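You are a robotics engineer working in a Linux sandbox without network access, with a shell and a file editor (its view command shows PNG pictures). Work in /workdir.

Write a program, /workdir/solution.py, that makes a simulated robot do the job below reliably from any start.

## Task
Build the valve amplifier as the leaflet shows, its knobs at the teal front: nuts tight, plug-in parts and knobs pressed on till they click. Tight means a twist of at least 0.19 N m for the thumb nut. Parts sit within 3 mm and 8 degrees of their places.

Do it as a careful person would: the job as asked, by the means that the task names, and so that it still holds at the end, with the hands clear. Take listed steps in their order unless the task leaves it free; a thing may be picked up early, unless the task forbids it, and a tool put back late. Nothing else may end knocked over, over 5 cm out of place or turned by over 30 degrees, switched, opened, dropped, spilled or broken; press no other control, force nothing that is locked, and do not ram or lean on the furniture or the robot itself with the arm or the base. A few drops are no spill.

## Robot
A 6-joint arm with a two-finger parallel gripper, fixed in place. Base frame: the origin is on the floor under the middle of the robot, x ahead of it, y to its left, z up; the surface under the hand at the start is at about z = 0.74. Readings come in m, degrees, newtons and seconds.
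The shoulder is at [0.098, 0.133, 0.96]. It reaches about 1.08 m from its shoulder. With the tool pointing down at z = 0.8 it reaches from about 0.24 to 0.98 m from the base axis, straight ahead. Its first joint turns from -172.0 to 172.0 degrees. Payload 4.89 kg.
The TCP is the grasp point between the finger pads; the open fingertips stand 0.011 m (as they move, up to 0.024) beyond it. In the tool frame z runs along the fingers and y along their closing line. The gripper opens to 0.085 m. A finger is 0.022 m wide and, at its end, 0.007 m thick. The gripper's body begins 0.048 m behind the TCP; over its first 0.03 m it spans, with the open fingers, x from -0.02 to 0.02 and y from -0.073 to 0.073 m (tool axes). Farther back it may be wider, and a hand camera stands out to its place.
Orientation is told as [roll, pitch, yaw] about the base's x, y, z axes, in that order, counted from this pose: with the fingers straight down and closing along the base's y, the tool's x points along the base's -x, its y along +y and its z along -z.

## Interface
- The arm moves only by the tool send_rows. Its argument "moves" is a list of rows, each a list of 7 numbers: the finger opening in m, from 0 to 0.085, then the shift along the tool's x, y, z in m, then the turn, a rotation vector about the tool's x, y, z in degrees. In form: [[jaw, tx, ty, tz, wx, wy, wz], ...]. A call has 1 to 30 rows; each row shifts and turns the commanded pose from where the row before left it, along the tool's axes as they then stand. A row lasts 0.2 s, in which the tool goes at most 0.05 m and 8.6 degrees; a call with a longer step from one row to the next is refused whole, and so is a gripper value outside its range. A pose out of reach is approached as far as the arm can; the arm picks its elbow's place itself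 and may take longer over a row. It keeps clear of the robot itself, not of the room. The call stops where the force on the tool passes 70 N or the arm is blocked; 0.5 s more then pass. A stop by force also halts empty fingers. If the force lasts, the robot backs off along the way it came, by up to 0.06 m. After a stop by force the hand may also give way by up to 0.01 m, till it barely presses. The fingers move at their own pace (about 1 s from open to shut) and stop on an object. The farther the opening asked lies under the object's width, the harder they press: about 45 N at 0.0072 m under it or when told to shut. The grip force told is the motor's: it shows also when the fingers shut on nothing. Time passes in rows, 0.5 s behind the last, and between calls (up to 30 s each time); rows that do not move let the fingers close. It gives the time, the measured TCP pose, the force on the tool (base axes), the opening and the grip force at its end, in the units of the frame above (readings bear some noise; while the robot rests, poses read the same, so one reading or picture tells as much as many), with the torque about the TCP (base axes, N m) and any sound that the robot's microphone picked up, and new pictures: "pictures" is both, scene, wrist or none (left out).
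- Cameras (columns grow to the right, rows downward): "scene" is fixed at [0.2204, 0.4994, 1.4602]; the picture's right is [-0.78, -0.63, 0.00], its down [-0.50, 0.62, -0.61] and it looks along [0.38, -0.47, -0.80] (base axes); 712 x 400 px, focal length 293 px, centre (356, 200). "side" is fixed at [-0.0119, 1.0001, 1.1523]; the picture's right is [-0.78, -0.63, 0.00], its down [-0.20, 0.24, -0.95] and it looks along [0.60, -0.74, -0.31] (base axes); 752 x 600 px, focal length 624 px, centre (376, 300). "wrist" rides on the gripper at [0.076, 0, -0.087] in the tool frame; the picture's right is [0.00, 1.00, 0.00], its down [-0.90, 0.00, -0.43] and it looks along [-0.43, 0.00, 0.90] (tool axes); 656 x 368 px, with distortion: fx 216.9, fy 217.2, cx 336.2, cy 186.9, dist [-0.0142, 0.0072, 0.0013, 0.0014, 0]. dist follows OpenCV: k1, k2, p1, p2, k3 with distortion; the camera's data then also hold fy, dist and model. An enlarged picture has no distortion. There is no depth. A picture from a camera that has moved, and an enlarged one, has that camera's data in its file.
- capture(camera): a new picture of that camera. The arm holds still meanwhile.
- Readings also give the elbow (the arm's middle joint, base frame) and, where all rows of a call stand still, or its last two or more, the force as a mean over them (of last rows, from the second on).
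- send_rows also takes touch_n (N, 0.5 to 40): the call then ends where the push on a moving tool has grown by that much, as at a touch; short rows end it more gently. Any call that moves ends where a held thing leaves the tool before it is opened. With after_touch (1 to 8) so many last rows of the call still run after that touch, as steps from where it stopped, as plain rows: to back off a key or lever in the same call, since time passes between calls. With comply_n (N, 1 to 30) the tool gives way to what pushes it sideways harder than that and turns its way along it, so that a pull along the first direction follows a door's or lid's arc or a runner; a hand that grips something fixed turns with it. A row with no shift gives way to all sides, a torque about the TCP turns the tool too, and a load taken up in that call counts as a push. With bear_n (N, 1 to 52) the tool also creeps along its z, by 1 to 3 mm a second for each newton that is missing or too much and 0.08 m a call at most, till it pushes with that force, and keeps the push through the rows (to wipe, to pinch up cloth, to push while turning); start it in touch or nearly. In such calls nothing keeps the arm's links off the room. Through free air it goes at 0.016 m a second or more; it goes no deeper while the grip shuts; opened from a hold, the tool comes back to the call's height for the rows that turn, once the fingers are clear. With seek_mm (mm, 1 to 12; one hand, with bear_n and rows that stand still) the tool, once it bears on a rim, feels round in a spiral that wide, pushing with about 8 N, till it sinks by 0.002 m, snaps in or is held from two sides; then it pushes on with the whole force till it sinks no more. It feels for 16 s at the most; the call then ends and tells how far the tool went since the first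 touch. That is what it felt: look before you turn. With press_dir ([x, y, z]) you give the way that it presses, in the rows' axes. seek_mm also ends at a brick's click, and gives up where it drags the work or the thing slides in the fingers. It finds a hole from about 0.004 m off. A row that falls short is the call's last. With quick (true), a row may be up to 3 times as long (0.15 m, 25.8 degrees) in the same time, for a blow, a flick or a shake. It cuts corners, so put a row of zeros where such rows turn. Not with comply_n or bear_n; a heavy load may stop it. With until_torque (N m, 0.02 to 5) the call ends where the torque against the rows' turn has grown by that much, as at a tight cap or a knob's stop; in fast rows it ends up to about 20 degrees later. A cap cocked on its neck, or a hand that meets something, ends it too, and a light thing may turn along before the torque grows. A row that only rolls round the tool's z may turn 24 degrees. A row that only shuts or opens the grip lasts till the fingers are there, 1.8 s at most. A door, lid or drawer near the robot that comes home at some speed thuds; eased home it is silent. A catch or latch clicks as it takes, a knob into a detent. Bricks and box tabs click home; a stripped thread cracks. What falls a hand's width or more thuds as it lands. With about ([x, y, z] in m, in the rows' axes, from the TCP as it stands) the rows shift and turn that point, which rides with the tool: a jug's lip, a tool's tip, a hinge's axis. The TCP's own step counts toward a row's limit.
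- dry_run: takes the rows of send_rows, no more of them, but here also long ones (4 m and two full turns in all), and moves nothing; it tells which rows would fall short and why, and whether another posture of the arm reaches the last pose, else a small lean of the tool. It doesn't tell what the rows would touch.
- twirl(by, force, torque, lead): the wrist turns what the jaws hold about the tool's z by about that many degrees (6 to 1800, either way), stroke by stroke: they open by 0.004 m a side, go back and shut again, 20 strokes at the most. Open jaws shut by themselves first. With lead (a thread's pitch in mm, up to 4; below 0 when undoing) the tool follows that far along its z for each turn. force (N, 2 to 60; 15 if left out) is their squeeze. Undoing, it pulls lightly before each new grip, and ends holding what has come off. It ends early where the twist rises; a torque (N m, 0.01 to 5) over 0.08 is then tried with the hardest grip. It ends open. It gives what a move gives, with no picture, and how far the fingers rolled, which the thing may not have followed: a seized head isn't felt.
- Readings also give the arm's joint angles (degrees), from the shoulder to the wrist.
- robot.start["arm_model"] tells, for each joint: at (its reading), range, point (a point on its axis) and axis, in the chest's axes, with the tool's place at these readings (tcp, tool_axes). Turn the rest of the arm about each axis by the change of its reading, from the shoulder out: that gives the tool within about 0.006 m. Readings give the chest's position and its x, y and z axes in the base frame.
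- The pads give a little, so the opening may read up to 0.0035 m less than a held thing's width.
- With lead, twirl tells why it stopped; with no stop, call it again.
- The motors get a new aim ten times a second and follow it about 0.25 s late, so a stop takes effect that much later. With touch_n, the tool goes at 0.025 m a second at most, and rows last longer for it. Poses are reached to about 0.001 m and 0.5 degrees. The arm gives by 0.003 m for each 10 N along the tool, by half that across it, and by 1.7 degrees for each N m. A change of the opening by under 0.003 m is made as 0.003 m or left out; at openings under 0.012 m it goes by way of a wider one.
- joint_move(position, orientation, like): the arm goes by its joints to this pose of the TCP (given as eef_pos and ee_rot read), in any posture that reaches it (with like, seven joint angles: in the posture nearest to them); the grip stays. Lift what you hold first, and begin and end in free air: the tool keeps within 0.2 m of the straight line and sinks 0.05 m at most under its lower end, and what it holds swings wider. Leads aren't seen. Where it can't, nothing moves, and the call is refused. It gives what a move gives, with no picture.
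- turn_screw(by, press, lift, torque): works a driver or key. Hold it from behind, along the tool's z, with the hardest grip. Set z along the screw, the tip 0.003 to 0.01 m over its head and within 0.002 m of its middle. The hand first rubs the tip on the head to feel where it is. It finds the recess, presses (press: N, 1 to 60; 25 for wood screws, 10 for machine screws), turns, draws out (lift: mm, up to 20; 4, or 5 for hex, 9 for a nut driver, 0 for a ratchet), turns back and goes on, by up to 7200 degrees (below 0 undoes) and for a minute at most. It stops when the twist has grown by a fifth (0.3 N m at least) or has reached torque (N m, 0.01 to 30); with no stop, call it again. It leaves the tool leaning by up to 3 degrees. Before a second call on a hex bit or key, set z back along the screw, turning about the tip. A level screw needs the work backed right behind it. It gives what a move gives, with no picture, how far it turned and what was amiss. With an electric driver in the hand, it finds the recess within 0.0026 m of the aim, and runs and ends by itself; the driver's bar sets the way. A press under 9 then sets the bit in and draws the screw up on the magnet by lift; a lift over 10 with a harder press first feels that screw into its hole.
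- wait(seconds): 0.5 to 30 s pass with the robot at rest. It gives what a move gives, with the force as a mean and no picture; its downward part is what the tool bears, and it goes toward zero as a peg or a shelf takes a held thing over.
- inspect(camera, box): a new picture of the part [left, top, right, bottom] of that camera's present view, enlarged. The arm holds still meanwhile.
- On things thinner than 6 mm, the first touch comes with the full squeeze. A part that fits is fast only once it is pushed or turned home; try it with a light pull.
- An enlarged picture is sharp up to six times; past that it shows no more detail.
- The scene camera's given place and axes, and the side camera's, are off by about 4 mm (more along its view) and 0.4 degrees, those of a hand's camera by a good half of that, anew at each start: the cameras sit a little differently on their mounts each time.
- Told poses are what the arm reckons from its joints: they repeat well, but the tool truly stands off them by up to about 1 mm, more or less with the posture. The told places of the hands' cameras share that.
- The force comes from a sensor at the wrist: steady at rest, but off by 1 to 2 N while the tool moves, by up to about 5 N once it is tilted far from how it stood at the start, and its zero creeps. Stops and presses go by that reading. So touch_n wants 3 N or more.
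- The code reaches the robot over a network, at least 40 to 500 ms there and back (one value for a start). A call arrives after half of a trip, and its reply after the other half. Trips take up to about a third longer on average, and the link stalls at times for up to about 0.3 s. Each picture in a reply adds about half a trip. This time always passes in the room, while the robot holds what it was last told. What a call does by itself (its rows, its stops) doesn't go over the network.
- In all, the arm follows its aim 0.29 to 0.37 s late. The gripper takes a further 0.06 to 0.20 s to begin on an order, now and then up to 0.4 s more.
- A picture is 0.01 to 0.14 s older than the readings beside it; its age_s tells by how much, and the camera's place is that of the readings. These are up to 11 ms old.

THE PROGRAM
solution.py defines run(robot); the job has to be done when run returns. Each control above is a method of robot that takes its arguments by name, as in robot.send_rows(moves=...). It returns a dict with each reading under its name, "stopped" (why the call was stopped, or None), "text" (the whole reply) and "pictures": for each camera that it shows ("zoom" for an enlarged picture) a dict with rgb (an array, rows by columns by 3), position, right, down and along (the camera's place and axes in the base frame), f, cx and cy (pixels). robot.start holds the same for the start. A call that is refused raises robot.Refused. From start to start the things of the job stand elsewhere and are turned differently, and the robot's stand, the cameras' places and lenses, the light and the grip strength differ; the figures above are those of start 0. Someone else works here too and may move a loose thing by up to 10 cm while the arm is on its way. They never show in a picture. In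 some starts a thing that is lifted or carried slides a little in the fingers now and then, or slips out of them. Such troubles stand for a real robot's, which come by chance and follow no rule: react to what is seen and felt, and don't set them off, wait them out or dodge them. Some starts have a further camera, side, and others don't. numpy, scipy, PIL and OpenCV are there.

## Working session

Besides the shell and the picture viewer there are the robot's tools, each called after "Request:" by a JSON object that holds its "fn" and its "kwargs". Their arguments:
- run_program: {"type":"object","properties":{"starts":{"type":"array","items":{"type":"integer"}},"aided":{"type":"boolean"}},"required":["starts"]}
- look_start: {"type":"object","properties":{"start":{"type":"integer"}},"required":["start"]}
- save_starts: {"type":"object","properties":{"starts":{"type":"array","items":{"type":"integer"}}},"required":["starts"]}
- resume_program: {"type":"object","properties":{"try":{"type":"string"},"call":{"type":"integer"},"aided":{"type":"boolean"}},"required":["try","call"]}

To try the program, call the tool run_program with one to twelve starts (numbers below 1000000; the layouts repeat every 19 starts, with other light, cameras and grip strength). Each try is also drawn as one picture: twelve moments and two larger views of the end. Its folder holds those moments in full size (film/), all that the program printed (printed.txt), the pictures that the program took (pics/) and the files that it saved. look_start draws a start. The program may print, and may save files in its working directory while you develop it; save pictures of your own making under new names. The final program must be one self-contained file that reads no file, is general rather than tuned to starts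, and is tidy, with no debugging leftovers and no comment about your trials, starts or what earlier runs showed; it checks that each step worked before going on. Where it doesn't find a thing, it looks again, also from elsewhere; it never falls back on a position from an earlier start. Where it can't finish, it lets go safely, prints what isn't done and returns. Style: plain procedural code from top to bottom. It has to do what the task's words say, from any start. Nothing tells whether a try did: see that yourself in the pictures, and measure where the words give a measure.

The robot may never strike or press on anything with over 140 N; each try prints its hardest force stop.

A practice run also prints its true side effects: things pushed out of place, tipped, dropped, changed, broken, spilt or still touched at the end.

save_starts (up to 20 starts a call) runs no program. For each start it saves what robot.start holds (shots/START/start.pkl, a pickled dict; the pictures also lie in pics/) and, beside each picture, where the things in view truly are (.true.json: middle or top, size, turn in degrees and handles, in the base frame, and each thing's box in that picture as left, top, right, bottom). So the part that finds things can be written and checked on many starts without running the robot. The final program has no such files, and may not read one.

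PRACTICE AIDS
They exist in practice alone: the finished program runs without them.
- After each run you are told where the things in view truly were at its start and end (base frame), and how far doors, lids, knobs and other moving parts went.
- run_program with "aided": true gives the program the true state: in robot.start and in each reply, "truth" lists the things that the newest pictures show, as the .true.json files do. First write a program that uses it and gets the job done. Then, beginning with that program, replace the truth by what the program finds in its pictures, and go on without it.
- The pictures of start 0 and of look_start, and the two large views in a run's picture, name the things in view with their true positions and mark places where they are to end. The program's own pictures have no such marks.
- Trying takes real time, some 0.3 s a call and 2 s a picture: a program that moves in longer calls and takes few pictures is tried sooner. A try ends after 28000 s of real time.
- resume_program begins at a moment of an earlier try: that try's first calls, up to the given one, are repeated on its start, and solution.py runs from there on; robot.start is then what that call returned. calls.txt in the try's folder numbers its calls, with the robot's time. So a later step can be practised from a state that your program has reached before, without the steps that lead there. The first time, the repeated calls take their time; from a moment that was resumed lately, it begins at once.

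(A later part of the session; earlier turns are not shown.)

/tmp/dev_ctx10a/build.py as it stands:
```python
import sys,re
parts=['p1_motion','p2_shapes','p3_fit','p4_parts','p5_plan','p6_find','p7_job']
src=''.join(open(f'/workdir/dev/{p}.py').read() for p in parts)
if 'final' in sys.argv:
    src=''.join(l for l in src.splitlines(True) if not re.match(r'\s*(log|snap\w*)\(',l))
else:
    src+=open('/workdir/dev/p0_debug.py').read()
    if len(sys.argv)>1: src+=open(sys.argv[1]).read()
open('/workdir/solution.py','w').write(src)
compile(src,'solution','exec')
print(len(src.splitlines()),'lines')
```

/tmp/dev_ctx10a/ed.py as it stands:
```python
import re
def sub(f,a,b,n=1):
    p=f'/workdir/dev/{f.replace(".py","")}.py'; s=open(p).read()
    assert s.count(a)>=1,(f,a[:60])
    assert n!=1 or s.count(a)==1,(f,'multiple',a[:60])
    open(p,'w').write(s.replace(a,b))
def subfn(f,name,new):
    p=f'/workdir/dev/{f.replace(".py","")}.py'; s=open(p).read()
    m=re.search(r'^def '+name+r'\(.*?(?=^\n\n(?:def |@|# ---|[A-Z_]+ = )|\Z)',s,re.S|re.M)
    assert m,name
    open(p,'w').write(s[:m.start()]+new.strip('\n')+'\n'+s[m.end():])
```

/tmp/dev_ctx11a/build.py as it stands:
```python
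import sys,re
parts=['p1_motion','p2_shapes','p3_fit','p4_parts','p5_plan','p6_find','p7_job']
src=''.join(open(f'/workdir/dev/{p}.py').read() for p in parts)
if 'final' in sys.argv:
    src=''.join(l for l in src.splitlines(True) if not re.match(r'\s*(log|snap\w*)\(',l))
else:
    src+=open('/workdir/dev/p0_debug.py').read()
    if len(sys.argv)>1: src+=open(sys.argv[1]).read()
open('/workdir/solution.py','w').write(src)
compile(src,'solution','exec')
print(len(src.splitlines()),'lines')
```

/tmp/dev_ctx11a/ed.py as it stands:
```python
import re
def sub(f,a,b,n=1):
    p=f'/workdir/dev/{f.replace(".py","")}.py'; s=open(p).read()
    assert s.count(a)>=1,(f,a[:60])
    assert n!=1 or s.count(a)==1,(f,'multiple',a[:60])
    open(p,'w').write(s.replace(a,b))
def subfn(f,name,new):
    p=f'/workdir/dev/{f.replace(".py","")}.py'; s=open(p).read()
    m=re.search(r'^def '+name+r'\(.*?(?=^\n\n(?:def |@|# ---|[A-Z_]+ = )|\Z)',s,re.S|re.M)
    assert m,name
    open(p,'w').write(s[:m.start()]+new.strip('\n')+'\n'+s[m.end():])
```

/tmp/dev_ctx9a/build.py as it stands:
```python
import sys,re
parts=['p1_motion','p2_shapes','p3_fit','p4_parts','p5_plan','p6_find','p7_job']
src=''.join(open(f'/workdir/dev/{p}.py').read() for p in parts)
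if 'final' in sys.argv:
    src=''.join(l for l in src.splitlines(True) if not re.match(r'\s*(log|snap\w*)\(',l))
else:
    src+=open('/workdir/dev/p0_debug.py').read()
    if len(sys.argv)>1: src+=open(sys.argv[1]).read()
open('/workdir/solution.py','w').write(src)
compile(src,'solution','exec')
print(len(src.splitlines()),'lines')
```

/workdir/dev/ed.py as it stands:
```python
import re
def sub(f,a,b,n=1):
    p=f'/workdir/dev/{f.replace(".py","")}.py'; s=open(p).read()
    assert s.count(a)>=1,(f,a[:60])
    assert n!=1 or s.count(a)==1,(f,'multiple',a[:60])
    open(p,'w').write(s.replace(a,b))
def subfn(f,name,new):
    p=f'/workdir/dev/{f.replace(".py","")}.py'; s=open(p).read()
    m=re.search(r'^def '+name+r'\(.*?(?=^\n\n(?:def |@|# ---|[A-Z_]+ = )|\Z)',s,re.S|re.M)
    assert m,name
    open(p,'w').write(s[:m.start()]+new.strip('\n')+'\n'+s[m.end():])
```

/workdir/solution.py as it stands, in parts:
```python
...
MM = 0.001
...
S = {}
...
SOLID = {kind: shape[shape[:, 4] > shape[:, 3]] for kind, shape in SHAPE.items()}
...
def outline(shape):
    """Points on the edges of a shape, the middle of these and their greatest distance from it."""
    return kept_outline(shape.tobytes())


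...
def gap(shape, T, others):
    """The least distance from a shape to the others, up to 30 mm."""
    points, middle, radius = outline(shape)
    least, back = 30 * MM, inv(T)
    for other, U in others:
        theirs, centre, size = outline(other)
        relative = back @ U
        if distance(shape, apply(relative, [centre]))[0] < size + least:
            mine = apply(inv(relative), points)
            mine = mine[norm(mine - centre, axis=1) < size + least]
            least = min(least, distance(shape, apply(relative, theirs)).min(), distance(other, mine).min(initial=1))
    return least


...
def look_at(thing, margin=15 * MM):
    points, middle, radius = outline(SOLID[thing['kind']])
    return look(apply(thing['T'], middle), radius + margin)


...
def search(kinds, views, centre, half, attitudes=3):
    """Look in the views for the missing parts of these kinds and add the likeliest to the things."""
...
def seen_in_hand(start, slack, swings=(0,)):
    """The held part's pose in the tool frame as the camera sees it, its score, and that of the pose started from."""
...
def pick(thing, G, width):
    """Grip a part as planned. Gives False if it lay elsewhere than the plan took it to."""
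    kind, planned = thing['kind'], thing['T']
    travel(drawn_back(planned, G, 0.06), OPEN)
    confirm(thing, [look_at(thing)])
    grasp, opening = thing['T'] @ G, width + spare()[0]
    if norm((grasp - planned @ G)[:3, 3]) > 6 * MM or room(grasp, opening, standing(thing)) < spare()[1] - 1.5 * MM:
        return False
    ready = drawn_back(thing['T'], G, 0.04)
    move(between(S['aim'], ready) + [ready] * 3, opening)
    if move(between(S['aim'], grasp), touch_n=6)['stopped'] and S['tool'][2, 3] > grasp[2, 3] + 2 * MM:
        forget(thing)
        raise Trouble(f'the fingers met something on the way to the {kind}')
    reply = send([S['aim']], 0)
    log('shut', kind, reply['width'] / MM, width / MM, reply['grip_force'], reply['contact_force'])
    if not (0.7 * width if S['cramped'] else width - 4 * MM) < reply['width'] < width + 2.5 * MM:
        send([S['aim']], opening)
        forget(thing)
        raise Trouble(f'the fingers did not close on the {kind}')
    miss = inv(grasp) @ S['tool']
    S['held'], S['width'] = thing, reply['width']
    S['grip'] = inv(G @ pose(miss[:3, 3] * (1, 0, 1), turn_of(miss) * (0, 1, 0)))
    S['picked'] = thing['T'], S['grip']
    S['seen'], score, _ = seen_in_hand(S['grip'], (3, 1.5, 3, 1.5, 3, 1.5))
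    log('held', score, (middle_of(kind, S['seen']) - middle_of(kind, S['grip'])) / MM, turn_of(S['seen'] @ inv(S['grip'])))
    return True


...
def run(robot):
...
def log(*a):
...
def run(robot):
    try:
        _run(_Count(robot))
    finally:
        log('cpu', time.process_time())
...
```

```bash
cd /workdir; export OMP_NUM_THREADS=1; (python3 dev/offline.py p 0 0 > /tmp/o0.txt 2>&1 & python3 dev/offline.py p 1 0 > /tmp/o1.txt 2>&1; wait); cat /tmp/o0.txt /tmp/o1.txt | cut -c1-200; python3 - <<'E'
import ast,builtins,collections
import subprocess
subprocess.run('python3 dev/build.py final',shell=True)
src=open('/workdir/solution.py').read();t=ast.parse(src)
defs={n.name for n in t.body if isinstance(n,(ast.FunctionDef,ast.ClassDef))}|{x.id for n in t.body if isinstance(n,ast.Assign) for tg in n.targets for x in ast.walk(tg) if isinstance(x,ast.Name)}
loads=collections.Counter(n.id for n in ast.walk(t) if isinstance(n,ast.Name) and isinstance(n.ctx,ast.Load))
print('unused globals',[d for d in defs if not loads[d]])
imports={a.asname or a.name for n in t.body if isinstance(n,(ast.Import,ast.ImportFrom)) for a in n.names}
for f in t.body:
    if isinstance(f,ast.FunctionDef):
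        st={n.id for n in ast.walk(f) if isinstance(n,ast.Name) and isinstance(n.ctx,ast.Store)}|{a.arg for n in ast.walk(f) if isinstance(n,ast.arguments) for a in n.args+([n.vararg] if n.vararg else [])+([n.kwarg] if n.kwarg else [])}
        ld={n.id for n in ast.walk(f) if isinstance(n,ast.Name) and isinstance(n.ctx,ast.Load)}
        if st-ld-{'_'}: print(f.name,'unused',st-ld-{'_'})
        if ld-st-defs-imports-set(dir(builtins))-{'trouble'}: print(f.name,'UNDEFINED',ld-st-defs-imports-set(dir(builtins)))
        if st&defs: print(f.name,'shadows',st&defs)
E
```

```text
0 t21/4 boa(15,8,13) cap(45,8,7) cap(0,10,8)(55,7,7) reg(55,7,8)(0,20,3) rel(0,8,7)(45,8,7)(0,18,3)
2 t25/4 cap(0,9,8)(45,8,7) cap(0,10,8)(55,7,7) reg(35,8,7)(0,20,3) rel(55,7,7)(0,18,3)
4 t19/4 cap(55,7,7) cap(55,7,7) reg(35,8,7)(0,20,3) rel(45,8,7)(0,18,3)
6 t19/5 boa(15,7,13) cap(0,10,8)(45,8,7) cap(0,9,8)(45,8,7) reg(55,7,8)(0,20,3) rel(35,8,7)(0,18,3)
8 t20/4 cap(55,7,7) cap(35,8,7) reg(45,8,7)(0,20,3) rel(55,7,7)(0,18,3)
10 t18/4 boa(23,25,17) cap(0,6,8)(55,7,7) cap(15,8,7)(55,7,7) reg(35,8,7)(0,20,3) rel(35,8,7)(0,18,3) pla(15,8,13)
12 t25/4 cap(0,7,8)(55,7,7) cap(55,7,7) reg(15,8,7)(45,8,7)(0,20,3) rel(0,8,7)(55,7,7)(0,18,3)
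14 t23/5 boa(25,8,16) cap(0,10,8)(55,7,7) cap(0,9,8)(45,8,7) reg(45,8,7)(0,20,3) rel(0,5,7)(55,7,7)(0,18,3) pla(15,7,13)
16 t25/5 cap(0,10,8)(55,7,7) cap(15,8,7)(55,7,7) reg(55,7,8)(0,20,3) rel(45,6,7)(0,18,3) sle(15,20,19)
18 t21/4 cap(45,1,7) cap(15,8,7)(55,7,7) reg(55,7,8)(0,20,3) rel(55,7,7)(0,18,3)
1 t18/5 boa(22,25,17) cap(0,7,8)(45,8,7) cap(35,4,7) tra(23,14,12) reg(35,8,7)(0,20,3) rel(0,8,7)(45,8,7)(0,18,3)
3 t22/4 boa(8,6,21) cap(45,8,7) cap(55,7,7) reg(55,7,8)(0,11,3) rel(55,7,7)(0,18,3) val(15,22,26)
5 t20/4 cap(45,8,7) cap(0,9,8)(45,8,7) reg(45,4,7)(0,20,3) rel(55,7,7)(0,18,3)
7 t14/4 boa(12,7,14) cap(35,7,7) cap(45,7,7) reg(0,8,7)(45,8,7)(0,20,3) rel(35,8,7)(0,18,3)
9 t18/4 boa(15,6,13) cap(45,8,7) cap(55,7,7) tra(15,15,13) reg(45,8,7)(45,8,7)(0,20,3) rel(35,7,7)(0,18,3)
11 t20/4 cap(0,8,8)(55,7,7) cap(45,8,7) reg(35,8,7)(0,20,3) rel(45,8,7)(0,18,3) sle(15,20,19)
13 t19/4 boa(23,11,17) cap(0,9,8)(45,8,7) cap(45,8,7) tra(15,15,13) reg(45,8,7)(0,20,3) rel(55,7,7)(0,18,3)
15 t24/4 boa(15,6,13) cap(0,9,8)(45,8,7) cap(0,10,8)(45,7,7) reg(0,8,7)(55,7,8)(0,20,3) rel(55,7,7)(0,18,3)
17 t24/4 boa(13,9,18) cap(0,10,8)(55,7,7) cap(45,8,7) reg(0,8,7)(55,7,8)(0,20,3) rel(0,8,7)(55,7,7)(0,18,3)
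1868 lines
unused globals []
hand_shape shadows {'gap'}
slide_onto_edges unused {'row'}
gap unused {'radius', 'middle'}
look_at unused {'points'}
drawn_back shadows {'distance'}
free_poses shadows {'spots'}
from_above unused {'total'}
find_leaflet shadows {'ink'}
find_clutter shadows {'run'}
pick unused {'score'}
```

```bash
cd /workdir; python3 - <<'E'
import re
exec(open('/workdir/dev/ed.py').read())
def infn(f,name,a,b):
    p=f'/workdir/dev/{f}.py'; s=open(p).read()
    m=re.search(r'^def '+name+r'\(.*?(?=^\n\n(?:def |@|# ---|[A-Z_]+ = )|\Z)',s,re.S|re.M)
    open(p,'w').write(s[:m.start()]+re.sub(r'(?<![\w\'])'+a+r'\b(?!\()',b,m.group())+s[m.end():])
infn('p2_shapes','hand_shape','gap','half')
infn('p5_plan','drawn_back','distance','length')
infn('p5_plan','free_poses','spots','places')
sub('p5_plan',"norm(places[k] - spot) > 0.06 for spot in taken","norm(places[k] - place) > 0.06 for place in taken")
infn('p6_find','find_leaflet','ink','picture')
infn('p6_find','find_clutter','run','span')
sub('p5_plan',"""    points, middle, radius = outline(shape)
    least, back = 30 * MM, inv(T)""","""    points, least, back = outline(shape)[0], 30 * MM, inv(T)""")
sub('p5_plan',"    points, middle, radius = outline(SOLID[thing['kind']])","    _, middle, radius = outline(SOLID[thing['kind']])")
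sub('p7_job',"""    S['seen'], score, _ = seen_in_hand(S['grip'], (3, 1.5, 3, 1.5, 3, 1.5))
    log('held', score, (""","""    S['seen'] = seen_in_hand(S['grip'], (3, 1.5, 3, 1.5, 3, 1.5))[0]
    log('held', (""")
E
python3 dev/build.py final;  awk 'length>120{print FNR": "$0}' solution.py; grep -n "def hand_shape" -A12 solution.py; grep -n "def free_poses" -A26 solution.py;  grep -n "def find_leaflet" -A16 solution.py; grep -n "def find_clutter" -A16 solution.py
```

```text
1867 lines
292:def hand_shape(opening):
293-    """The gripper in the tool frame, pads first."""
294-    tip, half = fingertip(opening) / MM, opening / MM / 2
295-    fingers = [box(0, side * (half + thick / 2), tip - start, tip - end, wide, thick)
296-               for wide, thick, start, end in ((22, 7, 38, 0), (15, 14, 38, 6), (22, 21, 38, 26), (28, 34, 58, 38))
297-               for side in (-1, 1)]
298-    body = [box(0, 0, -60, -47, 36, 2 * min(half + 46, 76)), box(0, 0, -95, -60, 40, 2 * min(half + 56, 74)),
299-            rod(0, 0, -175, -100, 84), box(-43, 0, -119, -81, 25, 35)]
300-    camera = [box(81, 0, -115, -81, 35, 32), box(50, 0, -126, -100, 30, 14)]
301-    return np.array(fingers + body + camera)
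302-
303-
304-# ---------------------------------------------------------------- fitting shapes to pictures
820:def free_poses(thing, turn, near, step=20):
821-    """Poses on the bare table, well within reach, in which a thing can rest turned so; each with a cost."""
822-    kind, others = thing['kind'], standing(thing)
823-    need = 0.07 if kind in BIG else 0.04
824-    places = np.argwhere(S['bare'][::8, ::8] > need) * 8 * CELL + S['corner']
825-    places = np.c_[places, np.full(len(places), S['table'])]
826-    clear = np.min([distance(shape, apply(inv(U), places + 0.01 * UP)) for shape, U in others], 0)
827-    radius = norm((places - S['shoulder'])[:, :2], axis=1)
828-    costs = 4 * norm(places - near, axis=1) + 0.04 / np.clip(clear - need + 0.02, 0.01, 0.08) + 3 * np.abs(radius - 0.6)
829-    rest, rim = resting(kind, turn), outline(SOLID[kind][:1])[0]
830-    goals, taken = [], []
831-    for k in np.argsort(costs):
832-        if clear[k] > need and 0.36 < radius[k] < 0.86 and all(norm(places[k] - place) > 0.06 for place in taken):
833-            poses = [yawed(places[k], yaw) @ rest for yaw in range(0, 360, step)]
834-            if kind in BIG:
835-                poses = [T for T in poses if read_map('bare', apply(T, rim)).all()]
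836-                poses = [T for T in poses if gap(SOLID[kind], T, others) > 8 * MM]
837-            cost = costs[k] + S['doubt'] * S['dice'].random()
838-            goals += [(T, cost) for T in poses]
839-            taken += [places[k]] if poses else []
840-        if len(taken) == 12:
841-            break
842-    return goals
843-
844-
845-def next_move(thing, seat):
846-    """Grasp, width, goal and whether the goal is the seat; if not, it is a handier pose on the table."""
1299:def find_leaflet(views, centre):
1300-    """The leaflet as an obstacle. It leans away from the parts and is found by its lower edge."""
1301-    fits = []
1302-    sheet = np.c_[np.mgrid[-0.2:0.2:0.02, 0.01:0.2:0.02].reshape(2, -1).T, np.zeros(200)]
1303-    for match, T in candidates('hem', UPRIGHT, views, centre, SPAN, S['table'], 30, ground='table'):
1304-        yaw = heading(T[:3, 0]) + (180 if apply(inv(T), centre)[1] > 0 else 0)
1305-        T = yawed(T[:3, 3], yaw) @ pose((0, -9 * MM, 0), (60, 0, 0))
1306-        paper, table, picture = (share_of(names, apply(T, sheet), views) for names in ('grey tape', 'table', 'green'))
1307-        if paper - 3 * table > 0.3 and picture > 0.02:
1308-            T, score = fit(SHAPE['leaflet'], T, showing(views, T[:3, 3], 4), (15, 15, 0, 0, 0, 2), 12 * MM)
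1309-            fits.append((match + score + paper - 3 * table - 2 * norm(T[:3, 3] - centre), T))
1310-    return [(SOLID['leaflet'], T) for _, T in sorted(fits, key=lambda item: -item[0])[:1]]
1311-
1312-
1313-def map_table(views, centre):
1314-    """Note where the table is bare, and where it ends or lies under large things that are not of the kit."""
1315-    corner, cells = centre[:2] - SPAN, int(2 * SPAN / CELL)
1327:def find_clutter(views):
1328-    """What else than the kit stands on the table, as obstacles."""
1329-    share, count = from_above(views, ['table tape'], S['corner'], len(S['bare']), S['table'] + 8 * MM, standing())
1330-    blobs, clutter = ndimage.label(ndimage.binary_opening((share < 0.2) & (count > 0.5), iterations=2))[0], []
1331-    for label, (rows, columns) in enumerate(ndimage.find_objects(blobs), 1):
1332-        blob = blobs[rows, columns] == label
1333-        if 120 * MM ** 2 < blob.sum() * CELL ** 2 < 0.012:
1334-            height = 20 if ndimage.distance_transform_edt(np.pad(blob, 1)).max() * CELL < 14 * MM else 70
1335-            strips = [box(2 * row + 2, span.start + span.stop - 1, 0, height, 6, 2 * (span.stop - span.start))
1336-                      for row in range(0, len(blob), 3)
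1337-                      for span, in ndimage.find_objects(ndimage.label(blob[row:row + 3].any(0))[0])]
1338-            corner = S['corner'] + CELL * np.array([rows.start, columns.start])
1339-            clutter.append((np.array(strips), pose((*corner, S['table']))))
1340-    return clutter
1341-
1342-
1343-# ---------------------------------------------------------------- taking stock
```

```bash
cd /workdir; python3 - <<'E'
exec(open('/workdir/dev/ed.py').read())
sub('p5_plan',"""    costs = 4 * norm(places - near, axis=1) + 0.04 / np.clip(clear - need + 0.02, 0.01, 0.08) + 3 * np.abs(radius - 0.6)
""","""    costs = 4 * norm(places - near, axis=1) + 3 * np.abs(radius - 0.6) + 0.04 / np.clip(clear - need + 0.02, 0.01, 0.08)
""")
E
python3 dev/build.py dev/inject.py
```

```text
2004 lines
```

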